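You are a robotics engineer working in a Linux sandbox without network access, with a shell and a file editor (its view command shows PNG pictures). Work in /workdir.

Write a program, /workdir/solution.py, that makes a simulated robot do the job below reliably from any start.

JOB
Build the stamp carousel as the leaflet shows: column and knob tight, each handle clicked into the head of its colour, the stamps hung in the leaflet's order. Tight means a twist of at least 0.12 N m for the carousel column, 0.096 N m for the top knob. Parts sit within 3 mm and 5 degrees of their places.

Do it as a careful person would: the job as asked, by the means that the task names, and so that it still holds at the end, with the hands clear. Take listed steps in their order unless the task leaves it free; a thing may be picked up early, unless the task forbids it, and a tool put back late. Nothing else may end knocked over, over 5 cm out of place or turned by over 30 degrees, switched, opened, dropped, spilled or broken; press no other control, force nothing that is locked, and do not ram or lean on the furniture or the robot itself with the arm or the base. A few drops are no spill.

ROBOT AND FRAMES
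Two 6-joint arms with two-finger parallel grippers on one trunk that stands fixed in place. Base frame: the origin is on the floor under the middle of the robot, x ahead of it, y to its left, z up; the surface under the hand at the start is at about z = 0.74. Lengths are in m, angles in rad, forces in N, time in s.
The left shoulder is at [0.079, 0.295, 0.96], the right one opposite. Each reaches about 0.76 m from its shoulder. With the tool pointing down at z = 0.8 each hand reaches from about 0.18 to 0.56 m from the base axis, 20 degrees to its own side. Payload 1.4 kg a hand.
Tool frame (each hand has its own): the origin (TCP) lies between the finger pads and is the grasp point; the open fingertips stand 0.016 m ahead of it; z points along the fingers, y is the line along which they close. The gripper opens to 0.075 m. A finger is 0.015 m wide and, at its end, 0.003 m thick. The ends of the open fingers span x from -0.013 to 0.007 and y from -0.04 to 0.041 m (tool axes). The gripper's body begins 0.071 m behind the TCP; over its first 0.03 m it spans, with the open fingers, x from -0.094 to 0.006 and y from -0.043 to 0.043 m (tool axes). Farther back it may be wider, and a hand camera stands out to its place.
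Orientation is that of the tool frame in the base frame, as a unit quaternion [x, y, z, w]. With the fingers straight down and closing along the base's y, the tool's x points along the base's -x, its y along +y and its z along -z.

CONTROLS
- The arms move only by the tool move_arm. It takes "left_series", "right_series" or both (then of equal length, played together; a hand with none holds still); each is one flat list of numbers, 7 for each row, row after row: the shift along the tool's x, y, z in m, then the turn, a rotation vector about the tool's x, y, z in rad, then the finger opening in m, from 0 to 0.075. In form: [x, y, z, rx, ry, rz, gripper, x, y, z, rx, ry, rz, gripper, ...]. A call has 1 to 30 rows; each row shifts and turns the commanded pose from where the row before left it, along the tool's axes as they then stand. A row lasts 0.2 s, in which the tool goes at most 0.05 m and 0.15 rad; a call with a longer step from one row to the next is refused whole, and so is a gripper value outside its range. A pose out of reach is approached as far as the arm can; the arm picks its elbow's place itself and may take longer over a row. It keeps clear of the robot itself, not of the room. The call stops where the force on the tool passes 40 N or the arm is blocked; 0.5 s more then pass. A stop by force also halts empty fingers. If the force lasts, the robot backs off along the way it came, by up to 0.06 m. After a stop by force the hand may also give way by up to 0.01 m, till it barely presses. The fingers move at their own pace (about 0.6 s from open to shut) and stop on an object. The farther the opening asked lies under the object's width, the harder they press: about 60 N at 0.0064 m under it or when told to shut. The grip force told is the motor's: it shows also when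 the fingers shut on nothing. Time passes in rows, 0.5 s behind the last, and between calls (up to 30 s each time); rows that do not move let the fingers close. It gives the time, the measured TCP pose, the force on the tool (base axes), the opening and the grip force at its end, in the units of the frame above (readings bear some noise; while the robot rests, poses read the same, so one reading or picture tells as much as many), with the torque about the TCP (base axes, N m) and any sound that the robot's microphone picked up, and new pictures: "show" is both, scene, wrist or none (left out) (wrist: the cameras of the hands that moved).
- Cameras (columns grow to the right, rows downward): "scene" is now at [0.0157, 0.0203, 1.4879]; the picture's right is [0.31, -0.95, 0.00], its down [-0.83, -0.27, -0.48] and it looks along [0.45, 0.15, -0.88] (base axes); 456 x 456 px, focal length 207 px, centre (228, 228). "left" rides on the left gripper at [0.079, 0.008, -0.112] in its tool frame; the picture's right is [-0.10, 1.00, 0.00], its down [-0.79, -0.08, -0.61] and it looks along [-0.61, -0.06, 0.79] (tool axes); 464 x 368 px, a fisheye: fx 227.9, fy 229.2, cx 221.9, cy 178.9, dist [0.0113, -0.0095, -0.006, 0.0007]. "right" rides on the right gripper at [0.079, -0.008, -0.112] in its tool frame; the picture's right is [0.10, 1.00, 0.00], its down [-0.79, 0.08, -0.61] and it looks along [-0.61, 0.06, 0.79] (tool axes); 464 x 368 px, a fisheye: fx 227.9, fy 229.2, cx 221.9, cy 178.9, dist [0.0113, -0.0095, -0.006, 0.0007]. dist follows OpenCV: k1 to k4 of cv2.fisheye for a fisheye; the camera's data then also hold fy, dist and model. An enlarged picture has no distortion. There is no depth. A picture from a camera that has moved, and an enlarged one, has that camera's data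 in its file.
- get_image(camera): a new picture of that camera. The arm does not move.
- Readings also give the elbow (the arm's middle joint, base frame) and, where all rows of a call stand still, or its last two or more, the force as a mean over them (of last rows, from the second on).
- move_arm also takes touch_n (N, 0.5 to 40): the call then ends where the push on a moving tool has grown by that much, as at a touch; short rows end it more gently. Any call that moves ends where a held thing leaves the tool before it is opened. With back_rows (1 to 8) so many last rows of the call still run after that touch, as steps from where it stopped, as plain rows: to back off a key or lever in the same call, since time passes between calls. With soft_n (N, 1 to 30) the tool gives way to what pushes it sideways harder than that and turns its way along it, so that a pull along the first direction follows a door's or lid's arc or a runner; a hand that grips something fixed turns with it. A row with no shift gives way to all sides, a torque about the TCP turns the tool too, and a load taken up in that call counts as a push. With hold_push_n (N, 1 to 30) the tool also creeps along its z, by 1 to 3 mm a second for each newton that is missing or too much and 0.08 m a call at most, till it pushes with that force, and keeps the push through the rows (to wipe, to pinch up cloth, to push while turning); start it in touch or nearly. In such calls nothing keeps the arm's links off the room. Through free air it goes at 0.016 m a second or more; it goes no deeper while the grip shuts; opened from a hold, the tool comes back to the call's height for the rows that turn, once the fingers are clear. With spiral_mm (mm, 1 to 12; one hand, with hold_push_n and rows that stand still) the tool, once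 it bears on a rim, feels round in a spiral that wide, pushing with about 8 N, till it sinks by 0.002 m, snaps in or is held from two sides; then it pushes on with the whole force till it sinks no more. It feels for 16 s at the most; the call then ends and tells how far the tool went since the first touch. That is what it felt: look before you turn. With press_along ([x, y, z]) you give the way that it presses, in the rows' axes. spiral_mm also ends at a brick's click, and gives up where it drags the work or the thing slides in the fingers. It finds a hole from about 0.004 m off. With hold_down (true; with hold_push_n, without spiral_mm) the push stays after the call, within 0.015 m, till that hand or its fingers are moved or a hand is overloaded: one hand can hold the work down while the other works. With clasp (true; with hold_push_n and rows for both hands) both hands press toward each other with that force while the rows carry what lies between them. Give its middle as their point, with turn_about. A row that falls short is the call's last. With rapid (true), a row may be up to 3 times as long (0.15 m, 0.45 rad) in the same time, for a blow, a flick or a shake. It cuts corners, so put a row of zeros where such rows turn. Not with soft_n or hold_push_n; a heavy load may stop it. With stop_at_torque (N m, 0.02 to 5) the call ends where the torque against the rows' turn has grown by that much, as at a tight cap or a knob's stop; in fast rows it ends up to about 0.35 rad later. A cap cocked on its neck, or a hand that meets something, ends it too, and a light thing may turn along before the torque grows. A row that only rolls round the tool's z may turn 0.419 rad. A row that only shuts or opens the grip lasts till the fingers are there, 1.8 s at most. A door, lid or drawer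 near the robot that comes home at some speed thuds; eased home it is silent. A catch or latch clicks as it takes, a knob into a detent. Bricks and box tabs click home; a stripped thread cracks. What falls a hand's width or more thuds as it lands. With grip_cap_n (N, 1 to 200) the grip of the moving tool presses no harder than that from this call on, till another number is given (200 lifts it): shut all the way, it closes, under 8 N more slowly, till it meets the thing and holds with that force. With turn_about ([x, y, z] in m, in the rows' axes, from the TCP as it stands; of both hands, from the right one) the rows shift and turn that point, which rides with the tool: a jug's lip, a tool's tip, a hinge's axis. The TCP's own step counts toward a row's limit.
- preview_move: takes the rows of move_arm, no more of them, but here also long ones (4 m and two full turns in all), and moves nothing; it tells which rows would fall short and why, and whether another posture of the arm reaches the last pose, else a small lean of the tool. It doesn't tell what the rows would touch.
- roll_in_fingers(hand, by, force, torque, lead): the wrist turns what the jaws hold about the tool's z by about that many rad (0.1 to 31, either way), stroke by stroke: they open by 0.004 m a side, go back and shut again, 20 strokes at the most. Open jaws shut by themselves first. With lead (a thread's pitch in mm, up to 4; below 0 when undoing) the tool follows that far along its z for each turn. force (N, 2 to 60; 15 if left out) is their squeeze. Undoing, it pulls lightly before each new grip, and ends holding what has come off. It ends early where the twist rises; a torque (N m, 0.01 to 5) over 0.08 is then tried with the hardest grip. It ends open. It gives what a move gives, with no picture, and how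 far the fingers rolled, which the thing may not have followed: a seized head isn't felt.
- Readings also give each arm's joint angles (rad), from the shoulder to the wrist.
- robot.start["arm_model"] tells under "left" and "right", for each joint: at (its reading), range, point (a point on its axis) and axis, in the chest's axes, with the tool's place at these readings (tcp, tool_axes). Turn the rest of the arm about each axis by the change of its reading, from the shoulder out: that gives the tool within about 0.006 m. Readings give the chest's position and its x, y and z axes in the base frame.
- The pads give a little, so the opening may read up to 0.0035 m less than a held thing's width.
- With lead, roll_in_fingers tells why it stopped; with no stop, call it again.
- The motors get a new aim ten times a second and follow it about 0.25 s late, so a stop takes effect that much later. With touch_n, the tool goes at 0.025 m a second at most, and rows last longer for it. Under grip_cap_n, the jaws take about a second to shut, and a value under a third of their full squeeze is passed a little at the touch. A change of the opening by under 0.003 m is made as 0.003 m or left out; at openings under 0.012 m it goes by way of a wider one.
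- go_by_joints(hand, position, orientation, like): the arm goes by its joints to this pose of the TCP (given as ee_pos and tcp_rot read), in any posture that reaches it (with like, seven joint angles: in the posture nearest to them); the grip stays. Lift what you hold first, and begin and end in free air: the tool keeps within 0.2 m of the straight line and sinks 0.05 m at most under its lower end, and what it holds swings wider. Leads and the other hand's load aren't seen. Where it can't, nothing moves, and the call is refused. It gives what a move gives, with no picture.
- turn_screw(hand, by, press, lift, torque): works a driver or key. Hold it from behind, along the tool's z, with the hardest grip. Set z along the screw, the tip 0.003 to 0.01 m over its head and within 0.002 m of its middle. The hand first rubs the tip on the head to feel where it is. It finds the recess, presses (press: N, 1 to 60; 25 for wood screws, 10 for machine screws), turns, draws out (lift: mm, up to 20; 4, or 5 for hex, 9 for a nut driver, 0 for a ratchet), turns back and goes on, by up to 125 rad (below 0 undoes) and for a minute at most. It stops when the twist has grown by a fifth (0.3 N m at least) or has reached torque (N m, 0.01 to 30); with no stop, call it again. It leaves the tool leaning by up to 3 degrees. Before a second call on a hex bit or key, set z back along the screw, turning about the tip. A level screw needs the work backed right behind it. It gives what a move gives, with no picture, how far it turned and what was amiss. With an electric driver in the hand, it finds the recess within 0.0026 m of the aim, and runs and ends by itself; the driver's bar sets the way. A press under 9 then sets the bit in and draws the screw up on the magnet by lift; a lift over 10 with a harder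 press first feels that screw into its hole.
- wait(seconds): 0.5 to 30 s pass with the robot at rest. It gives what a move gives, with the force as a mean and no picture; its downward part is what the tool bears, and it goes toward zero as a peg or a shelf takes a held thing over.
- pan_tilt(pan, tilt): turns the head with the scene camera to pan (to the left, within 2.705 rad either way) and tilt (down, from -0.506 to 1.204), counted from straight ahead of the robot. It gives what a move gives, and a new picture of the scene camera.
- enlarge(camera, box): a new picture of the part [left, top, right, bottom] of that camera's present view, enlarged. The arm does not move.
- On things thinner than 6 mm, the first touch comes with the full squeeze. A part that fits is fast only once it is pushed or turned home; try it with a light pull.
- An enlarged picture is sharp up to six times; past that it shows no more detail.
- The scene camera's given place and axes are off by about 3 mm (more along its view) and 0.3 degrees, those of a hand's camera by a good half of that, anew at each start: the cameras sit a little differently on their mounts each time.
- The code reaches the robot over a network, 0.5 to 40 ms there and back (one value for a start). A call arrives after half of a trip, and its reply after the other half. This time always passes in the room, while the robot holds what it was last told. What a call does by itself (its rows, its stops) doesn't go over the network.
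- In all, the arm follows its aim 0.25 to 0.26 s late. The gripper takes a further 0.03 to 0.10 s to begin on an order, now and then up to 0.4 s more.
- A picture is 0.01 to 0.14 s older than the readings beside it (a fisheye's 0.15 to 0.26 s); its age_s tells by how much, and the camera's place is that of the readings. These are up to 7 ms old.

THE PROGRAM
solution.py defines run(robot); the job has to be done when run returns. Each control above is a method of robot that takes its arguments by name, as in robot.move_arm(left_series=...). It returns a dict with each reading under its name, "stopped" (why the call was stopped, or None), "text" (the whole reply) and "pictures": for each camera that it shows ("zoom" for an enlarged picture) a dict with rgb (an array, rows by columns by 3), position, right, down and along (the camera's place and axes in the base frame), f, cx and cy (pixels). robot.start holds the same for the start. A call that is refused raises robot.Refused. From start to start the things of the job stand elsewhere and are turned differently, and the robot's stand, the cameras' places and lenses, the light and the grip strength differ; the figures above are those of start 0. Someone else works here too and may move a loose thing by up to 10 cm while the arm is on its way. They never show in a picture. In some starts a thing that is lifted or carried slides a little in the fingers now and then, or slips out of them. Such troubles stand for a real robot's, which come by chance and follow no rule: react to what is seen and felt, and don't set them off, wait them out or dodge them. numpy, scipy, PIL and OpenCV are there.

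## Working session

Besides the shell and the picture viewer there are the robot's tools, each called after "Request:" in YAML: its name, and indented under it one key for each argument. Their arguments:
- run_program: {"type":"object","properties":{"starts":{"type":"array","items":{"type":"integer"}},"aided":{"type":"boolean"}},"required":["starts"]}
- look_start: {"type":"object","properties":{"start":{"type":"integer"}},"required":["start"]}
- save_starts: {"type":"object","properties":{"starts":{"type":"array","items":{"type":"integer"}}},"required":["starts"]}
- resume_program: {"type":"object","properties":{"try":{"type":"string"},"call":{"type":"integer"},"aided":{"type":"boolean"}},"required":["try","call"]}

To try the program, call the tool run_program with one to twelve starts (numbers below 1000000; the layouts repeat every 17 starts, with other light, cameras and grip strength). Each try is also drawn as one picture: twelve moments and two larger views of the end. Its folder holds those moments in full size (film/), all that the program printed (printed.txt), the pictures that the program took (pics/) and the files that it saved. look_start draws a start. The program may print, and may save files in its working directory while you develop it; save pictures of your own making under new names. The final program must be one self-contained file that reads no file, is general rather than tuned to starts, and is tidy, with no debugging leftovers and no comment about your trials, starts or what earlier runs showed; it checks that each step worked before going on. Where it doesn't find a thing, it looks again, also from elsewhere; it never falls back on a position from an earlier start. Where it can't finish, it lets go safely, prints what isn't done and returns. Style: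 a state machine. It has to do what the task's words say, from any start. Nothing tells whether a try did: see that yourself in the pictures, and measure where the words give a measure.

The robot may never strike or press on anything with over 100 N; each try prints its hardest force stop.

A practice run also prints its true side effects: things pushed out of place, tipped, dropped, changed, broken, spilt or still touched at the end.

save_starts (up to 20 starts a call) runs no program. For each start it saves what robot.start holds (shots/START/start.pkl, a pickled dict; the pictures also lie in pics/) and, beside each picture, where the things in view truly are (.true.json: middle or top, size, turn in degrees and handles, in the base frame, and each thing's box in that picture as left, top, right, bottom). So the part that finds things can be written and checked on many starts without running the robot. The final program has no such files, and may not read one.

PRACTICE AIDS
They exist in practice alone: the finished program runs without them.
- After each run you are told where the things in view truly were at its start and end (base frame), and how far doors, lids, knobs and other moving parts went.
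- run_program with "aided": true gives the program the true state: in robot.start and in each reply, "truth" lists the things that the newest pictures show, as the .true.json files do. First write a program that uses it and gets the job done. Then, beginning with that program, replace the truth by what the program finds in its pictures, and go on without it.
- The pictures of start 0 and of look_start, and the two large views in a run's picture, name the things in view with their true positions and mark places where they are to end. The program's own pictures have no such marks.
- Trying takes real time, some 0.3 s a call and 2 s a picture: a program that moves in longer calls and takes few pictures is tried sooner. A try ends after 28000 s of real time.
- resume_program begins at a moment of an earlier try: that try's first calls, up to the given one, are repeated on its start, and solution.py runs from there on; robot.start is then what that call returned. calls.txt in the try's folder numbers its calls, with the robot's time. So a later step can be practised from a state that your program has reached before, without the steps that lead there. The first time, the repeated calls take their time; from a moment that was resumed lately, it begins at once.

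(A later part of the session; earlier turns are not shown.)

```bash
cd /workdir && cp tmp/solution_v3.py solution.py; cut -c1-170 runs/073_start157/log.txt | head -130; ls runs/073_start157/v | tr '\n' ' '
```

```text
started 03:03:11
== [2] LOOK ['column']  robot 2 s, real 1 s
== [16] CALIBRATE ['column']  robot 11 s, real 27 s
  [18] locate(40) 0.89 [-2.4  3.9 -1.6 13.3 35.9 33.4]
  [20] locate(40) 0.91 [ 3.3 -2.5 -0.9 -8.6  3.2 -1.5]
  [22] locate(20) 0.94 [ 0.7 -1.7 -1.7 -9.3  1.   3. ]
  [24] locate(20) 0.93 [ 0.7  0.3 -0.7  1.  -1.4 -1.8]
  [26] locate(12) 0.90 [ 1.6  1.   0.1  2.8 -1.1 -0.3]
  [28] locate(12) 0.92 [-0.4  0.5  0.4  3.1 -1.2  2.6]
  [32] locate(40) 0.90 [   1.    -1.1   -0.1  -18.9 -100.1   11.6]
  [34] locate(40) 0.94 [-0.7  0.7 -2.8  4.3 -3.8  1.2]
  [36] locate(20) 0.95 [-2.2 -1.6 -3.  -2.2  1.5 -1.1]
  [38] locate(20) 0.90 [ 0.9  0.6  1.6  4.7 -7.4  2.1]
  [40] locate(12) 0.90 [-1.2 -1.1  0.6  2.9  2.6 -0.9]
== [40] LOOK ['column']  robot 101 s, real 96 s
  [51] confirm moved column [  0.   -1.2   0.  -60. ]
== [51] CLEAR_SITE ['column']  robot 109 s, real 111 s
  [51] take column left grip 1 lean -60 merit -1.23 at [450.5 286.  751.6] 
  [53] locate(0) 0.88 [-0.8 -0.1 -0.4 -2.4 -3.2  0.8]
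  [53] sight column 0.74 [ 0.6 -1.3 -0.   9.7]
  [54] settle(0) [-0.2 -0.4 -0.8 -3.7  0.  -3.9]
  [56] settle(1) [ -0.1  -0.8  -0.1   4.4   0.7 -10. ]
  [57] took: opening 16.8 (width 18.0)
  [58] put column at [441.5 331.2 800. ]
  [61] locate(0) 0.99 [-1.8  0.9  1.5  3.4  6.2  1.6]
  [61] hold 0.87 [ 0.3 -0.5  1.1  0.1  8.5  0.1]
  [66] locate(0) 0.97 [ 0.7 -0.7 -0.4 -3.2 -2.3  0.5]
  [66] sight column 0.87 [ 2.  -1.1 -0.   0. ]
== [66] LOOK ['column']  robot 155 s, real 152 s
== [78] SLIDE_FOOT ['column']  robot 165 s, real 167 s
  [78] take foot left grip 0 lean 10 merit -0.95 at [386.2 128.6 740. ] 
  [80] locate(0) 0.89 [ 0.5  0.2 -0.  -3.1  0.2 -0.1]
  [80] sight foot 1.00 [-0.1  0.1  0.  -0. ]
  [81] settle(0) [-0.3 -0.2 -0.8 -1.2  2.5  0.9]
  [83] settle(1) [ 0.1 -0.5  0.2  1.1 -0.2 -7.4]
  [84] took: opening 7.0 (width 7.8)
  [92] locate(0) 0.91 [-0.3  0.2 -0.1  0.4  1.5  0. ]
  [92] sight foot 1.00 [-0.1 -0.2  0.   0. ]
== [92] LOOK ['column']  robot 197 s, real 192 s
== [103] MOUNT ['column']  robot 203 s, real 204 s
  [103] take column left grip 0 lean 0 merit -0.48 at [445.2 330.9 800. ] 
  [105] locate(0) 0.91 [-0.1 -0.3 -0.  -0.1  0.6 -2.1]
  [105] sight column 0.94 [-0.1  1.   0.  -0. ]
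  [106] settle(0) [ 0.3 -0.3 -0.5 -2.1  0.2  0.5]
  [107] settle(0) [-0.1  0.5 -0.5 -2.9  0.1  0.3]
  [108] took: opening 16.9 (width 18.0)
  [111] locate(0) 0.94 [ 0.  -0.   0.5  0.  -0.6 -0.6]
  [112] hold 0.89 [-1.1 -0.4 -0.   2.   2.5  0. ]
  [112] sight foot 0.95 [ 0.3  0.1  0.  -0. ]
  [113] lower 39.3 () -> [-1.7 -1.2 38.7] [2.2 4.5] from [-1.1  1.  42.5] [5.6 7.1]
  [118] lower 30.3 (1.0,) -> [ 1.7 -0.6 33.5] [-2.7  3.5] from [ 1.  -1.3 35.8] [-2.1  5.6]
  [119] lower 39.3 () -> [ 1.2 -0.6 42.8] [-6.6  4. ] from [ 0.4 -1.7 33.5] [-2.7  3.5]
  [122] lower 30.3 (1.0,) -> [ 0.5  0.5 30.7] [-0.6 -0.8] from [-0.4  0.3 32.9] [11.8 -0.2]
  [123] lower 24.0 (3.0,) -> [-0.1  0.3 27.1] [4.3 1.6] from [ 0.7 -0.1 30.7] [-0.6 -0.8]
  [124] twist -1.85 -> 0.08 Nm [-0.4 -0.1 25.8] open 16.9
== [124] TIGHTEN ['column']  robot 254 s, real 251 s
  [128] twist 1.85 -> 0.02 Nm [ 1.   0.5 26.5] open 29.9
  [129] lower 25.8 () -> [-0.5  0.1 25.1] [ 2.2 -0.9] from [ 0.7 -0.9 26.5] [-2.8 -1. ]
  [131] twist 0.90 -> 0.08 Nm [ 0.3 -0.1 25.9] open 17.0
  [132] twist 0.00 -> 0.06 Nm [ 0.5 -0.7 25.8] open 17.0
  [133] twist -0.90 -> 0.09 Nm [-0.3 -0.7 25.5] open 17.0
  [134] twist -1.85 -> 0.03 Nm [ 0.2 -0.2 25. ] open 17.0
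  [138] twist 1.85 -> 0.02 Nm [ 0.4  0.3 25.7] open 30.0
  [139] lower 25.0 () -> [ 0.1  0.5 24.4] [ 0.7 -0.6] from [ 0.4 -0.3 25.7] [-1.8  0. ]
  [141] twist 0.90 -> 0.11 Nm [ 0.8 -0.2 25.5] open 17.0
  [142] twist 0.00 -> 0.07 Nm [ 0.4 -0.8 25.1] open 17.0
  [143] twist -0.90 -> 0.09 Nm [ 0.  -0.6 24.7] open 17.0
  [144] twist -1.85 -> 0.04 Nm [-0.8 -0.1 24.4] open 17.0
  [148] twist 1.85 -> 0.04 Nm [ 0.5  0.8 24.1] open 30.0
  [149] lower 24.4 () -> [ 0.4  0.9 23.8] [-0.3 -0.6] from [ 0.8 -0.3 24.1] [-2.4 -0.3]
  [151] twist 0.90 -> 0.06 Nm [ 1.2  0.5 24.5] open 16.9
  [152] twist 0.00 -> 0.11 Nm [ 1.3 -1.1 24.2] open 16.9
  [153] twist -0.90 -> 0.09 Nm [ 0.1 -1.3 23.9] open 16.9
  [154] twist -1.85 -> 0.09 Nm [-0.7 -0.8 23.8] open 16.9
  [158] twist 1.85 -> 0.05 Nm [ 0.3  0.6 24.5] open 29.9
  [159] lower 23.8 () -> [-1.1  1.  23.2] [ 4.4 -1. ] from [ 0.6 -0.2 24.5] [-3.6  0.1]
  [161] twist 0.90 -> 0.11 Nm [ 1.2  0.3 24. ] open 17.0
  [162] twist 0.00 -> 0.07 Nm [ 1.  -1.2 23.9] open 17.0
  [163] twist -0.90 -> 0.13 Nm [ 0.1 -0.3 23.3] open 17.0
  [164] twist -1.85 -> 0.05 Nm [-0.8 -0.4 23.1] open 17.0
  [168] twist 1.85 -> 0.03 Nm [ 0.8  0.5 23.8] open 30.0
  [169] lower 23.1 () -> [ 0.9  0.2 23.8] [-1.7  0.3] from [ 0.6 -0.7 23.8] [-1.9  0.5]
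  [171] twist 0.90 -> 0.06 Nm [ 0.5 -0.5 23.1] open 16.9
  [172] twist 0.00 -> 0.11 Nm [ 0.5 -0.9 23. ] open 16.9
  [173] twist -0.90 -> 0.07 Nm [ 0.1 -0.8 22.8] open 16.9
  [174] twist -1.85 -> 0.08 Nm [-0.4 -0.5 22.2] open 16.9
  [178] twist 1.85 -> 0.03 Nm [ 1.1  0.9 23.7] open 29.9
  [179] lower 22.2 () -> [ 0.8  0.7 21.4] [-0.7 -0.5] from [ 1.1 -0.9 23.7] [-3.5  0.2]
  [181] twist 0.90 -> 0.11 Nm [ 0.9  0.1 22. ] open 17.0
  [182] twist 0.00 -> 0.09 Nm [ 0.6 -0.8 22.3] open 17.0
  [183] twist -0.90 -> 0.08 Nm [-0.1 -0.5 21.6] open 17.0
  [184] twist -1.85 -> 0.23 Nm [-0.4 -1.1 21.5] open 17.2
  [187] twist -1.00 -> 0.03 Nm [ 0.1  0.  20.3] open 30.1
  [188] lower 22.0 () -> [-1.1 -0.3 22.2] [ 2.3 -1. ] from [-0.   0.2 20.3] [1.5 3.7]
  [190] twist -1.30 -> 0.28 Nm [ 0.3 -2.  22.3] open 17.0
  [193] twist 0.20 -> 0.03 Nm [-3.6  0.9 20.5] open 30.0
  [194] lower 22.3 () -> [ 0.8 -0.3 23.3] [-3.   2.8] from [-3.7 -0.1 20.5] [11.  -1.8]
  [196] twist -0.10 -> 0.35 Nm [ 1.8 -0.5 22.4] open 16.9
== [199] LOOK ['wheel']  robot 424 s, real 428 s
END real 428
0016_0.jpg 0051_0.jpg 0053_0.jpg 0061_0.jpg 0066_0.jpg 0078_0.jpg 0080_0.jpg 0092_0.jpg 0103_0.jpg 0105_0.jpg 0112_0.jpg 0112_1.jpg 
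```

```bash
cd /workdir; cmp solution.py tmp/solution_v3.py && echo same-as-v3; wc -l solution.py; grep -nE "open\(|import |pickle|np\.load|imread|imwrite|truth" solution.py; ls runs | tail -16
```

```text
same-as-v3
2345 solution.py
6:from collections import Counter
7:from contextlib import contextmanager, suppress
8:from enum import Enum
9:from functools import cache, cached_property
11:import cv2
12:import numpy as np
13:from scipy.spatial.transform import Rotation as Rot
071_start148
071_start149
071_start150
072_start140
072_start151
072_start152
072_start153
072_start154
072_start155
072_start156
072_start157
072_start158
072_start159
072_start160
072_start161
073_start157
```

```bash
cd /workdir; cat runs/072_start157/printed.txt; echo; ls runs/072_start157; wc -l runs/072_start157/calls.txt; ls runs/072_start157/pics | grep png | tr '\n' ' '
```

```text
Setback: the fingers did not close well on the column
Setback: the right arm stopped: a pose is out of reach
Setback: the column lies otherwise than was thought
Setback: the column is not where it was
Setback: the fingers did not close well on the column
Setback: the collar is not where it was
Setback: the column has slid in the fingers
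Not done: column, wheel, collar, knob, red stamp, orange stamp, yellow stamp, green stamp, blue stamp, purple stamp

calls.txt
film
film.png
pics
printed.txt
solution.py
231 runs/072_start157/calls.txt
000_left.png 000_right.png 000_scene.png 009_scene.png 010_zoom.png 011_zoom.png 012_zoom.png 013_zoom.png 014_zoom.png 015_zoom.png 016_zoom.png 017_zoom.png 018_zoom.png 021_right.png 024_right.png 027_right.png 030_right.png 033_right.png 036_right.png 041_left.png 044_left.png 047_left.png 050_left.png 054_scene.png 055_zoom.png 056_zoom.png 057_zoom.png 058_zoom.png 059_zoom.png 060_zoom.png 061_zoom.png 062_zoom.png 065_left.png 076_scene.png 077_zoom.png 078_zoom.png 079_zoom.png 080_zoom.png 081_zoom.png 082_zoom.png 083_zoom.png 084_zoom.png 087_right.png 088_zoom.png 093_left.png 107_left.png 110_scene.png 111_zoom.png 112_zoom.png 113_zoom.png 114_zoom.png 115_zoom.png 116_zoom.png 117_zoom.png 118_zoom.png 125_scene.png 126_zoom.png 127_zoom.png 128_zoom.png 129_zoom.png 130_zoom.png 131_zoom.png 132_zoom.png 133_zoom.png 137_right.png 140_scene.png 141_zoom.png 142_zoom.png 143_zoom.png 144_zoom.png 145_zoom.png 146_zoom.png 147_zoom.png 148_zoom.png 151_left.png 154_scene.png 155_zoom.png 156_zoom.png 157_zoom.png 158_zoom.png 159_zoom.png 160_zoom.png 161_zoom.png 162_zoom.png 165_right.png 166_zoom.png 168_right.png 169_zoom.png 170_zoom.png 174_right.png 186_scene.png 187_zoom.png 188_zoom.png 189_zoom.png 190_zoom.png 191_zoom.png 192_zoom.png 193_zoom.png 194_zoom.png 197_left.png 205_left.png 211_left.png 214_scene.png 215_zoom.png 216_zoom.png 217_zoom.png 218_zoom.png 219_zoom.png 220_zoom.png 221_zoom.png 222_zoom.png 224_left.png 227_scene.png 228_zoom.png 229_zoom.png 230_zoom.png 231_zoom.png 232_zoom.png 233_zoom.png 234_zoom.png 235_zoom.png 237_left.png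 244_left.png 245_zoom.png 252_scene.png 253_zoom.png 254_zoom.png 255_zoom.png 256_zoom.png 257_zoom.png 258_zoom.png 259_zoom.png 260_zoom.png 
```

```bash
cd /workdir; sed -n 40,231p runs/072_start157/calls.txt | cut -c1-170 | grep -v enlarge
```

```text
40 114.8 s go_by_joints
41 115.8 s pan_tilt
50 145.2 s move_arm
51 145.9 s move_arm
52 148.8 s move_arm
53 150.2 s move_arm
54 152.3 s move_arm
55 153.4 s move_arm
56 154.6 s move_arm
57 157.3 s move_arm
58 161.7 s move_arm
59 162.4 s go_by_joints
60 163.4 s pan_tilt
69 181.3 s move_arm
70 182.0 s move_arm
72 203.9 s move_arm
73 204.7 s go_by_joints
74 208.8 s move_arm
75 209.6 s move_arm
76 212.1 s move_arm
77 214.4 s move_arm
78 215.8 s move_arm
79 217.1 s move_arm
80 218.2 s move_arm
81 219.6 s move_arm
82 222.1 s move_arm
83 224.7 s move_arm
84 225.8 s move_arm
85 226.9 s move_arm
86 229.7 s move_arm
87 230.4 s move_arm
88 234.5 s move_arm
89 235.2 s go_by_joints
90 236.3 s pan_tilt
99 261.0 s move_arm
100 261.7 s go_by_joints
101 268.7 s move_arm
102 270.1 s move_arm
103 270.8 s go_by_joints
104 271.8 s pan_tilt
113 288.9 s move_arm
114 290.1 s move_arm
115 290.8 s move_arm
116 298.1 s move_arm
117 298.8 s go_by_joints
118 299.8 s pan_tilt
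127 320.4 s move_arm
128 321.2 s move_arm
129 327.9 s move_arm
130 328.6 s go_by_joints
131 329.6 s pan_tilt
140 348.6 s move_arm
141 349.3 s move_arm
143 362.8 s move_arm
144 363.6 s move_arm
147 387.6 s move_arm
148 389.0 s move_arm
149 389.7 s move_arm
150 392.7 s move_arm
151 394.1 s move_arm
152 395.4 s move_arm
153 397.8 s move_arm
154 399.2 s move_arm
155 400.3 s move_arm
156 401.4 s move_arm
157 404.3 s move_arm
158 408.4 s move_arm
159 409.1 s go_by_joints
160 410.2 s pan_tilt
169 434.6 s move_arm
170 435.3 s move_arm
171 437.9 s move_arm
172 439.2 s move_arm
173 440.8 s move_arm
174 443.1 s move_arm
175 444.2 s move_arm
176 446.4 s move_arm
177 454.0 s move_arm
178 454.8 s move_arm
179 457.5 s move_arm
180 458.7 s move_arm
181 459.8 s move_arm
182 462.5 s move_arm
183 463.3 s move_arm
184 468.6 s move_arm
185 469.3 s go_by_joints
186 470.3 s pan_tilt
195 488.7 s move_arm
196 489.4 s move_arm
197 493.9 s move_arm
198 494.6 s go_by_joints
199 495.6 s pan_tilt
208 508.6 s move_arm
209 509.3 s move_arm
210 512.0 s move_arm
211 515.9 s move_arm
212 517.1 s move_arm
213 519.2 s move_arm
214 524.3 s move_arm
215 525.0 s move_arm
217 528.6 s move_arm
218 529.7 s move_arm
219 530.9 s move_arm
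220 534.8 s move_arm
221 540.9 s move_arm
222 541.7 s go_by_joints
223 542.7 s pan_tilt
```

```bash
cd /workdir; cat dev/src/45_hands.py; cat dev/src/40_eyes.py
```

```text
# ---------------------------------------------------------------- taking and putting

PARKED = {'left': np.array([0.55, -0.1, 1.75, 1.35, 0, 0]), 'right': np.array([-0.55, -0.1, 1.75, 1.35, 0, 0])}

# Tool poses to look from: x, y (for the left arm), z, heading, lean and sideways lean.
FIRST_LOOKS = ((0.36, 0.3, 0.9, 0, 0, 0), (0.36, 0.15, 0.87, 1.0, 0, 0.3), (0.4, 0.02, 0.9, -1.1, 0.1, -0.2),
               (0.33, 0.12, 0.88, -0.3, -0.25, 0.45), (0.42, 0.12, 0.89, 0, 0.75, 0), (0.38, 0.2, 0.86, -1.3, 0.4, 0))
SECOND_LOOKS = ((0.46, 0.4, 0.95, -1.4, 0, 0), (0.42, 0.12, 0.96, 0.3, 0, 0), (0.47, 0.2, 0.95, -1.2, 0, 0))

# Where a hole is felt for, along the line of sight and across it. A part that misses tends to slide away from the camera.
FEELING = np.array([(0, 0), (-2, 0), (-0.5, 0), (-4, 0), (2, 0), (-1, 1), (-1, -1), (4, 0)]) / 1000

# The force in N with which a part is borne; the foot is only lightened, to slide easily.
WEIGHTS = {COLUMN: 1.8, WHEEL: 1.2, FOOT: 8.0}


class Hands(Eyes):
    """The skills of which the job is made."""

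    def __init__(self, robot):
        super().__init__(robot)
        self.heading, self.aloft, self.way_out = None, False, []

    def use(self, arm):
        """Make this the arm at work. The other is parked."""
        for other in self.arms:
            if other is not arm and np.abs(other.a - PARKED[other.side]).max() > 0.15:
                known = self.room.ground is not None
                other.move(other.paced(self.room.route(other, PARKED[other.side], other.grip) if known else [PARKED[other.side]]))
                other.reset_aim()
        self.arm = arm

    def travel(self, tool, opening=None):
        arm = self.arm
        arm.cal.use(arm.cal.x)
        goal = arm.joints_for(tool, 0.0)
        if np.isnan(goal).any():
            raise Setback('a pose is out of reach of the %s arm' % arm.side)
        self.way_out = []
        if self.held:
            corners = self.room.route(arm, goal, arm.opening, [skin_balls(self.held.shape, self.hold)], [self.held])
            arm.move(arm.paced(corners, 0.022, 0.1))
        else:
            arm.move(arm.paced(self.room.route(arm, goal, opening or arm.grip)), opening)

    def viewpoints(self, arm, looks):
        """Go to each of these poses that is free, in turn."""
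        self.use(arm)
        s = 1 if arm.side == 'left' else -1
        for x, y, z, heading, lean, aside in looks:
            out = np.arctan2(s * y - SHOULDER[arm.side][1], x - SHOULDER[arm.side][0])
            tool = pose(rot(s * aside * bearing(out)) @ tool_axes(out + s * heading, lean), (x, s * y, z))
            if not np.isnan(arm.joints_for(tool)).any() and self.room.gap(tool[None], hand_balls(0.075))[0] > 0.025:
                self.travel(tool, 0.075)
                yield

    def calibrate(self, arm):
        for _ in self.viewpoints(arm, FIRST_LOOKS):
            self.look((40, 40, 20, 20, 12)[min(len(arm.cal.sightings), 4)])

    def survey(self):
        """Bring the whole room up to date with the head's camera."""
        self.use(None)
        plan = self.plan_view(View(self.robot.pan_tilt(pan=0.15, tilt=0.95)['pictures']['scene']))
        self.seek(plan, self.confirm(plan))
        self.seek_fallen(plan)

    def scout(self):
        """Look for the missing parts with the hands' cameras."""
        for arm in self.arms:
            for _ in self.viewpoints(arm, SECOND_LOOKS):
                self.seek(self.plan_view(self.look()), self.room.missing())
                if not self.room.missing():
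                    return

    def take(self, part, grasp, heading=None):
        """Close the fingers on a part, after a look at it from close by."""
        arm, planned = grasp.arm, part.T
        self.use(arm)
        if heading is None:
            heading = self.room.rate(grasp, part, planned).argmax()
        G, self.grasp = grasp.tool(HEADINGS[heading]), grasp
        self.travel(backed(planned @ G, grasp.back), grasp.opening)
        if self.sight(part, [self.look()]) < (0.4 if part.shape is COLUMN else 0.55):
            part.misses.append(planned)
            raise Setback('the %s is not where it was' % part.name)
        if apart(part.shape, part.T, planned) > 0.004 and self.room.rate(grasp, part, part.T)[heading] < -4:
            raise Setback('the %s lies otherwise than was thought' % part.name)
        tool, tips = part.T @ G, 0.012 * UP
        self.way_out = [backed(tool, grasp.back)]
        above = backed(tool, grasp.back - 0.025)
        arm.move(arm.line(above))
        arm.settle(above, tips)
        arm.move(arm.line(tool, step=0.004), least=1)
        arm.settle(tool, tips)
        if norm(carry(arm.T, tips) - carry(tool, tips)) > 0.0035:
            raise Setback('the hand is held off the %s' % part.name)
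        arm.set_grip(0.0, grip_cap_n=200)
        if abs(arm.opening + 0.0015 - grasp.width) > 0.003:
            if arm.opening < 0.002:
                part.misses.append(part.T)
                part.built = part.shape is FOOT
            raise Setback('the fingers did not close well on the %s' % part.name)
        self.held, self.heading, self.hold = part, heading, inv(arm.T) @ part.T
        at, axis = carry(self.hold, grasp.height * UP), self.hold[:3, 2]
        self.hold = moved(self.hold, np.r_[0, -at[1], 0, swing(axis, unit(axis * [1, bool(grasp.skew), 1]))], at)
        part.misses = []

    def pick(self, part, grasp):
        if self.held is not part:
            self.take(part, grasp)
        arm = self.arm
        arm.weight, self.aloft = WEIGHTS.get(part.shape, 0.0), True
        arm.move(arm.line(shifted(arm.T, RISE), step=0.005), least=1)
        self.way_out = []

    def release(self, T=None):
        """Let go of the held part, which is then at T, and draw the hand back."""
        arm, part = self.arm, self.held
        arm.weight = 0.0
        arm.follow([arm.a], dwell=1)
        part.T = arm.T @ self.hold if T is None else T
        self.held, self.aloft, self.way_out = None, False, [backed(arm.T, self.grasp.back)]
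        arm.set_grip(self.grasp.opening, grip_cap_n=200)
        arm.move(arm.line(self.way_out[0], partly=True), least=1)
        self.way_out = []

    def spun(self, goal, way=RISE):
        """The goal for the held part, turned about its own axis as suits the arm best."""
        merit = self.room.rate(self.grasp, self.held, goal, way)
        if merit.max() == -np.inf:
            raise Setback('the %s cannot be put there' % self.held.name)
        return goal @ pose(rot(UP * (HEADINGS[merit.argmax()] - HEADINGS[self.heading])))

    def carry_to(self, T):
        """Bring the held part to the pose T and look at it there."""
        self.travel(T @ inv(self.hold))
        self.way_out = [self.arm.T]
        return self.look()

    def has_slid(self):
        """Whether the part sits in the fingers too far from how it was taken for a fine fit."""
        return apart(self.held.shape, self.hold, inv(self.grasp.tool(HEADINGS[self.heading]))) > 0.012

    def has_lost(self):
        """Whether the fingers are no longer on the place where they took the part that they carry."""
        return self.held and self.aloft and self.arm.opening < self.grasp.width - 0.007

    def put(self, goal):
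        """Set the held part down on the table."""
        part, arm, goal = self.held, self.arm, self.spun(goal)
        self.check_hold([self.carry_to(shifted(goal, RISE))])
        if self.has_slid():
            goal = shifted(part.T, (TABLE - part.shape.lowest(part.T)) * UP)
        arm.follow(arm.line(shifted(goal, -0.001 * UP) @ inv(self.hold), step=0.004))
        self.release(part.shape.laid(arm.T @ self.hold))
        if self.sight(part, [self.look()]) < (0.4 if part.shape is COLUMN else 0.55):
            part.T = None
            raise Setback('the %s did not stay where it was put' % part.name)

    def put_by_feel(self):
        """Lower whatever is still in the fingers till it bears on something, and let go of it there."""
        arm, part = self.arm, self.held
        for _ in range(25):
            goal = shifted(arm.T, -0.012 * UP)
            if arm.opening < 0.002 or self.room.gap(goal[None], hand_balls(self.grasp.opening), [part])[0] < 0.001:
                break
            arm.follow(arm.line(goal, step=0.004, partly=True))
            if arm.T[2, 3] - goal[2, 3] > 0.006:
                break
        self.release()
        part.T, part.built = None, part.shape is FOOT

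    def drag(self, part, grasp, heading, site):
        """Slide a heavy part over the table."""
        self.take(part, grasp, heading)
        arm, start, way = self.arm, self.arm.T, flat(site - part.place)
        arm.weight = WEIGHTS[part.shape]
        arm.follow([arm.a])
        for share in np.linspace(0, 1, int(norm(way) / 0.03) + 2)[1:]:
            arm.move(arm.line(shifted(start, share * way + 0.001 * UP), step=0.004), least=1, force=2 * unit(way))
        self.release(pose(p=flat(carry(arm.T @ self.hold, self.grasp.height * UP)) + TABLE * UP))
        self.sight(part, [self.look()])

    def height_on(self, base):
        return carry(inv(base.T) @ self.arm.T, self.hold[:3, 3])[2]

    def lower(self, base, height, force=0.0):
        """Move the held part along the axis of another to a height on it, and tell how far over that it stays."""
        arm, now = self.arm, self.arm.T @ self.hold
        goal = turned(now, swing(now[:3, 2], base.T[:3, 2]), now[:3, 3])
        goal[:3, 3] = carry(base.T, height * UP)
        arm.follow(arm.line(goal @ inv(self.hold), self.hold[:3, 3], 0.0025), force=-force * UP)
        return self.height_on(base) - height

    def aim_at(self, base, height):
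        """Correct the held part and the part under it, unless the wheel hides that, by a close-up of where they will meet."""
        part, view, box = self.held, self.look(), 0.022 * SQUARE
        views = [view, self.enlarged(view, np.vstack([part.place + box, carry(base.T, (height - 0.02) * UP) + box]))]
        self.check_hold(views)
        if self.has_slid():
            raise Setback('the %s has slid in the fingers' % part.name)
        if part.shape is not WHEEL and self.sight(base, views) < 0.5:
            base.misses.append(base.T)
            raise Setback('the %s is not where it was' % base.name)
        base.misses = []

    def enter(self, base, clear, mouth, seat, depth=0.004):
        """Bring the held part over another, which it clears, meets and sits on at these heights, and find the way in."""
        arm = self.arm
        self.travel(self.spun(base.T @ pose(p=seat * UP), (clear - seat) * UP) @ pose(p=(clear - seat) * UP) @ inv(self.hold))
        self.way_out = [arm.T]
        for attempt, (along, across) in enumerate(FEELING):
            if attempt % 2 == 0:
                if attempt:
                    self.lower(base, mouth + 0.005)
                self.aim_at(base, clear)
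            self.lower(base, mouth + 0.005)
            sight = flat(unit(carry(base.T, mouth * UP) - arm.camera[:3, 3]))
            aside = along * sight + across * np.cross(UP, unit(sight))
            there = arm.take_aim(self.hold[:3, 3], carry(base.T, (mouth - 0.001) * UP) + aside)
            arm.follow(np.linspace(arm.a, there, 4)[1:])
            if self.lower(base, mouth - depth, 1.0) < depth / 2:
                self.aloft = False
                return
            if 0.001 < self.height_on(base) - mouth < 0.0045:
                self.rehold(base, mouth)
        raise Setback('the %s does not go onto the %s' % (self.held.name, base.name))

    def twist(self, base, to, pitch=0.0, force=0.0):
        """Turn the hand about the axis of a part till the wrist is at an angle; gives the torque that it met."""
        arm, now = self.arm, self.arm.T @ self.hold
        by = arm.cal.x[Calibration.OFFSET][5] + to - arm.a[5]
        turns = np.linspace(0, by, int(abs(by) / 0.13) + 2)[1:, None]
        start = turned(now, swing(now[:3, 2], UP), now[:3, 3])
        poses = pose(rot(turns * UP) @ start[:3, :3], flat(base.place) + (now[2, 3] + pitch * turns / (2 * np.pi)) * UP)
        path = arm.joints_for(poses @ inv(self.hold), 0.0)
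        if np.isnan(path).any():
            raise Setback('the hand cannot turn round the %s' % base.name)
        return np.sign(by) * arm.follow(path, force=-force * UP)[0][5] * STIFFNESS[5] / 1.15

    def rehold(self, base, height):
        """Take it as known that the held part is at this height on another."""
        self.hold = inv(self.arm.T) @ shifted(self.arm.T @ self.hold, (height - self.height_on(base)) * UP)

    def engage(self, base, start, pitch):
        """Press the held part down till it bears on the start of its thread, and turn it in before it is first let go."""
        if not any(self.lower(base, start - beyond, 3.0) > beyond / 2 for beyond in (0.003, 0.008, 0.016)):
            self.held.built = False
            raise Setback('the %s meets no thread' % self.held.name)
        self.rehold(base, start)
        self.twist(base, -1.85, pitch, 2.0)

    def screw(self, base, seat, pitch, turns, squeeze, torque):
        """Turn the held part clockwise, stroke by stroke, till it withstands a torque at two more angles of the wrist.

        The fingers squeeze only so hard that they slip before anything is strained."""
        arm, hold, proofs, strokes = self.arm, self.hold, 0, int(1.7 * turns) + 2
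        for stroke in range(strokes + 16):
            start, *stops = ((1.85, 0.9, 0.0, -0.9, -1.85), (-1.0, -1.3), (0.2, -0.1))[proofs]
            height, self.hold, arm.weight = max(self.height_on(base), seat), hold, 0.0
            arm.set_grip(self.grasp.opening + 0.002, grip_cap_n=200)
            arm.reset_aim()
            self.twist(base, start)
            self.lower(base, height)
            arm.set_grip(0.0, grip_cap_n=min(squeeze * 1.2 ** max(stroke - strokes - proofs, 0), 200))
            if arm.opening < self.grasp.width - 0.005:
                raise Setback('the %s is no longer between the fingers' % self.held.name)
            self.rehold(base, height)
            for stop in stops:
                tight = self.twist(base, stop, pitch, 2.0) > torque
                if tight and proofs == 2:
                    return
                if norm(flat(carry(arm.T @ self.hold, self.grasp.height * UP) - base.place)) > 0.008:
                    raise Setback('the foot has shifted under the %s' % self.held.name)
                if tight:
                    break
            proofs = proofs + 1 if tight else 0
        raise Setback('the %s does not get tight' % self.held.name)

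    def hang(self, wheel, slot):
        """Slide the held stamp's neck into a slot of the wheel."""
        arm, stamp = self.arm, self.held
        spin = inv(hanging(wheel, slot)) @ self.spun(hanging(wheel, slot), way_off(wheel, slot))

        def tool_at(out, up):
            return hanging(wheel, slot, out, up) @ spin @ inv(self.hold)

        self.travel(tool_at(0.1, 0.011))
        self.way_out = [arm.T]
        self.look()
        for _ in range(4):
            arm.move(arm.line(tool_at(0.089, 0.011)))
            view = self.look()
            if self.sight(wheel, [view]) < 0.5:
                raise Setback('the wheel is not where it was')
            self.check_hold([view, self.enlarged(view, stamp.place - 0.03 * UP + 0.03 * SQUARE)])
            if self.has_slid():
                raise Setback('the %s has slid in the fingers' % stamp.name)
            neck = carry(self.hold, 0.04 * UP)
            arm.move(arm.line(tool_at(0.084, 0.011), step=0.003), least=1)
            arm.settle(tool_at(0.084, 0.011), neck)
            arm.follow(arm.line(tool_at(HANG, 0.008), step=0.002))
            if carry(inv(hanging(wheel, slot)) @ arm.T, neck)[0] < 0.006:
                self.way_out.insert(0, arm.T)
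                return
        raise Setback('the %s does not go into its slot' % stamp.name)

    def seat(self, wheel, slot):
        """Lower the ball of the held stamp, whose neck is in a slot, onto its place on the wheel."""
        arm, stamp, neck = self.arm, self.held, carry(self.hold, 0.04 * UP)
        rest = seated(arm.T @ self.hold, hanging(wheel, slot), 0.0)
        over = shifted(rest, 0.005 * UP) @ inv(self.hold)
        arm.follow(arm.line(over, step=0.002))
        arm.settle(over, neck)
        arm.follow(arm.line(shifted(over, -0.006 * UP), step=0.002))
        stamp.built, self.aloft = True, False
        self.release(shifted(rest, flat(carry(arm.T, neck) - carry(rest, 0.04 * UP))))

    def put_aside(self, allowed):
        """Set the held part down at a free place."""
        part = self.held
        self.grasp = Grasp(self.arm, part.shape, self.grasp.grip, np.arctan2(-self.hold[0, 2], -self.hold[2, 2]), skew=self.grasp.skew)
        places = [(merit - 2 * (k > 0), T) for k, tilt in enumerate(part.shape.tilts)
                  for merit, T in self.room.places(part, tilt, lambda: self.room.rate(self.grasp, part, part.T.copy()).max(), allowed)]
        if not places:
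            raise Setback('no place to set the %s down' % part.name)
        self.put(best_first(places)[0][1])

    def get_clear(self, allowed):
        """After a setback: back out of whatever the hand was doing, and set down what it still holds."""
        arm = self.arm
        if self.has_lost():
            self.put_by_feel()
        elif self.held and not self.aloft:
            self.release()
        elif not self.held and self.way_out:
            arm.set_grip(self.grasp.opening)
        while self.way_out:
            arm.follow(arm.line(self.way_out.pop(0), partly=True))
        if self.held:
            with suppress(Setback):
                self.put_aside(allowed)
        if self.held:
            self.put_by_feel()
# ---------------------------------------------------------------- keeping track of the table

# How far a part may be from where it is thought to be, along and about each axis, at rest and when it leans on something.
LEVEL, LEANING = [0.004, 0.004, 1e-4, 1e-3, 1e-3, 0.08], [0.004, 0.004, 0.002, 0.08, 0.08, 0.08]
SQUARE = np.array([(1, 1, 0), (1, -1, 0), (-1, 1, 0), (-1, -1, 0)])

# The least merit at which a part counts as found in a plan view.
SURE = {COLUMN: 0.28, KNOB: 0.5}


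class Eyes:
    """Brings the room up to date from pictures. One arm is at work at a time, and holds one part at the most."""

    def __init__(self, robot):
        self.robot, self.room = robot, Room()
        self.arms = [Arm(robot, side) for side in ('left', 'right')]
        self.arm = self.held = self.grasp = self.hold = None

    def others(self, skip=()):
        if self.held:
            self.held.T = self.arm.T @ self.hold
        return self.room.items(skip)

    def enlarged(self, view, P):
        """An enlarged picture that shows these points."""
        by_hand, uv = view.dist is not None, view.project(P) + 0.5
        half = np.clip(np.ptp(uv, axis=0).max(), view.size[0] / 5.5, view.size.min()) / 2
        middle = np.clip((uv.min(0) + uv.max(0)) / 2, half, view.size - half)
        box = [float(v) for v in (*(middle - half), *(middle + half))]
        zoom = View(self.robot.enlarge(camera=self.arm.side if by_hand else 'scene', box=box)['pictures']['zoom'])
        zoom.T = view.T @ inv(view.told) @ zoom.told
        if by_hand:
            zoom.mask_hand(self.arm.T, self.arm.opening)
        return zoom

    def plan_view(self, view):
        tiles = [(x, y, 0.75) + 0.15 * SQUARE for x in (0.33, 0.62) for y in (-0.28, -0.02, 0.24, 0.5)]
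        if self.room['leaflet'].T is None:
            tiles.append((0.7, 0.15, 0.85) + 0.3 * SQUARE)
        return Plan([view] + [self.enlarged(view, tile) for tile in tiles if view.shows(view.project(tile.mean(0)))])

    def follow_wheel(self, plan):
        """Refine the pose of the wheel, which has play on the column and tips toward the stamps that it bears."""
        wheel, stamps = self.room['wheel'], self.room.hung()
        if stamps:
            M, support, _ = fit([plan], [part.item for part in (wheel, *stamps)], carry(wheel.T, WHEEL.middle),
                                np.repeat([1e-4, 0.05], 3), self.room.items([wheel, *stamps]), (6, 4, 2, 2))
            for part in (wheel, *stamps) if support > 0.5 and slant(M @ wheel.T) < 0.08 else ():
                part.T = M @ part.T

    def follow_carousel(self, plan):
        """Refine the pose of what is built, and strike off stamps that no longer hang on it."""
        room, foot, stamps = self.room, self.room['foot'], self.room.hung()
        self.follow_wheel(plan)
        if self.sight(foot, [plan]) < 0.5 and self.sight(foot, [plan], 0.11) < 0.5:
            return
        turns = [turned(np.eye(4), UP * k * np.pi / 3, foot.place) for k in range(6)]
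        M = max(turns, key=lambda M: sum(plan.shows_bulb(stamp, M @ stamp.T) for stamp in stamps))
        for part in room.group(foot):
            part.T = M @ part.T
        self.follow_wheel(plan)
        for stamp in stamps:
            if plan.shows_bulb(stamp, stamp.T):
                stamp.T = fit([plan], [stamp.item], stamp.place, LEVEL, room.items([stamp]), (6, 4, 2, 2))[0] @ stamp.T
            else:
                stamp.T, stamp.built = None, False

    def confirm(self, plan):
        """The parts that the plan view doesn't show where they were thought to be."""
        room, unseen = self.room, []
        begun = len(room.group(room['foot'])) > 1
        if begun:
            self.follow_carousel(plan)
        for part in room.parts.values():
            if part.T is None:
                unseen.append(part)
            elif not (part.shape is LEAFLET or part.built and begun):
                others = room.items([part])
                merit, T = plan.judge(*part.item, others, plan.paint_of(part))
                if merit * part.trust(T) < SURE.get(part.shape, 0.5) or plan.stacked(part.shape, T, others)[2, 3] > T[2, 3]:
                    unseen.append(part)
                elif apart(part.shape, T, part.T) > 0.0015 or part.shape is WHEEL:
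                    part.T = T
        return unseen

    def paired(self, plan, part):
        """Whether a head or a handle is found with the handle standing in the head, where each hides much of the other."""
        if part.shape not in (HEAD, HANDLE):
            return False
        head, handle = self.room.halves(part.colour)
        merit, T = plan.find(Part('', STAMP, part.colour), self.room.items([head, handle]))
        if merit < 0.57 or slant(T) > 0.1:
            return False
        head.T, handle.T = T, T @ pose(p=(PEG_HOME + 0.001) * UP)
        return True

    def seek(self, plan, parts):
        """Find these parts in a plan view; one that isn't found keeps its pose only if that is out of sight."""
        room, parts = self.room, [part for part in parts if not self.paired(plan, part)]
        plan.claim_only(room.items(parts) + room.surroundings())
        while parts:
            others, part = room.items(parts), parts.pop(0)
            holes = [room['block'].T @ pose(p=(x, y, 0.006)) for x, y, _, _ in BLOCK.marks
                     if part.shape is HANDLE and room['block'].T is not None]
            merit, T = plan.find(part, others, holes, fallen=bool(part.misses))
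            if merit > SURE.get(part.shape, 0.45):
                part.T = T
                plan.claim(*part.item)
            elif part.T is not None and (plan.hidden(part, others) < 0.15 or part.trust(part.T) < 1):
                part.T = None

    def seek_fallen(self, plan):
        """Find missing small parts that lie on the wheel or lean on something, even on the leaflet with its pictures of them."""
        room, wheel = self.room, self.room['wheel']
        for part in room.missing() if room.ground is not None else ():
            if part.shape.size < SMALL:
                plan.claim_only([other.item for other in room.loose()] + room.surroundings())
                found = plan.on_wheel(part, wheel.T, room.items()) if wheel.built else []
                found += [plan.find(part, room.items(), fallen=True)] if part.shape in (HANDLE, STAMP) else []
                part.T = best_first([(0.3, None), *found])[0][1]

    def look(self, reach=0):
        """Take a picture with the hand, and correct the arm by the things that it shows."""
        arm, unfit = self.arm, [self.room['leaflet'], self.room['column'], self.held]
        view = View(arm.picture(), arm.camera)
        view.mask_hand(arm.T, arm.opening)
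        anchors, others = self.others(unfit), [part.item for part in unfit if part and part.T is not None]
        support, info, T = locate(view, anchors, others, reach)
        if support < 0.65 and not reach:
            wide = locate(view, anchors, others, 12)
            support, info, T = wide if wide[0] > support + 0.15 else (support, info, T)
        if support > 0.5:
            arm.cal.learn(arm.q, arm.aim - arm.q, T, info)
            arm.cal.base = T @ inv(arm.camera) @ arm.cal.base
        view.T = arm.camera
        return view

    def sight(self, part, views, reach=0.015):
        """Refine the pose of a part that is at rest, and tell how well the pictures bear it out."""
        group = self.room.group(part)
        plain = [member for member in group if member.shape is not COLUMN and member is not self.held] or group
        others, lead = self.others(plain), max(plain, key=lambda member: member.shape.radius)
        if lead.shape is COLUMN:
            starts = [(0.006, np.linspace(-0.06, 0.06, 13), others, 0.0005)]
        else:
            starts = [None, (reach, np.linspace(-0.5, 0.5, 15), others, max(0.0012, reach / 40))]
        best, sigma = (0.3, np.eye(4)), LEVEL if part.built or not lead.shape.leans(lead.T) else LEANING
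        for start in starts:
            M = search(views, *lead.item, *start)[1] @ inv(lead.T) if start else np.eye(4)
            fine, support, _ = fit(views, [(member.shape, M @ member.T) for member in plain], carry(M, lead.place), sigma,
                                   others, (2, 2) if lead.shape is COLUMN else (6, 4, 2, 2))
            if support > best[0] + 0.1:
                best = support, fine @ M
            if support > 0.72:
                break
        for member in group:
            member.T = best[1] @ member.T
        return best[0]

    def check_hold(self, views):
        """Refine the pose of the held part in the hand. Its depth is kept unless it has clearly slid."""
        part, tool = self.held, self.arm.T
        others, about, sway = self.others([part]), carry(part.T, self.grasp.height * UP), 0.1 if self.grasp.skew else 0.003

        def refit(T, depth, tilt):
            M, support, _ = fit(views, [(part.shape, T)], about, [0.003, 0.002, depth, sway, tilt, sway], others,
                                (10, 8, 5, 3, 2, 2), tool[:3, :3])
            return support, M @ T

        support, T = refit(part.T, 0.002, 0.05)
        if support < 0.7:
            slides = np.array([x * tool[:3, 0] + z * tool[:3, 2] for x in np.linspace(-0.012, 0.012, 25) for z in np.linspace(-0.012, 0.018, 21)])
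            tilts = [turned(part.T, tilt * tool[:3, 1], about) for tilt in np.linspace(-0.5, 0.5, 21)]
            matches = np.array([sum(view.match(part.shape, tilted, slides, others) for view in views) for tilted in tilts])
            k, j = np.unravel_index(matches.argmax(), matches.shape)
            wide = refit(shifted(tilts[k], slides[j]), 0.002, 0.05)
            doubt = 25 * norm(carry(wide[1] @ inv(part.T), about) - about) * (support > 0.4)
            support, T = wide if wide[0] > support + 0.13 + doubt else (support, T)
        M = T @ inv(part.T)
        if abs((carry(M, about) - about) @ tool[:3, 2]) < 0.0018 and norm(rotvec(M[:3, :3])) * part.shape.length < 0.0012:
            kept = refit(part.T, 0.00005, 0.003)
            support, T = kept if kept[0] > support - 0.1 else (support, T)
        if support < 0.35:
            raise Setback('the %s is not in the fingers as it was' % part.name)
        part.T, self.hold = T, inv(tool) @ T
        return support
```

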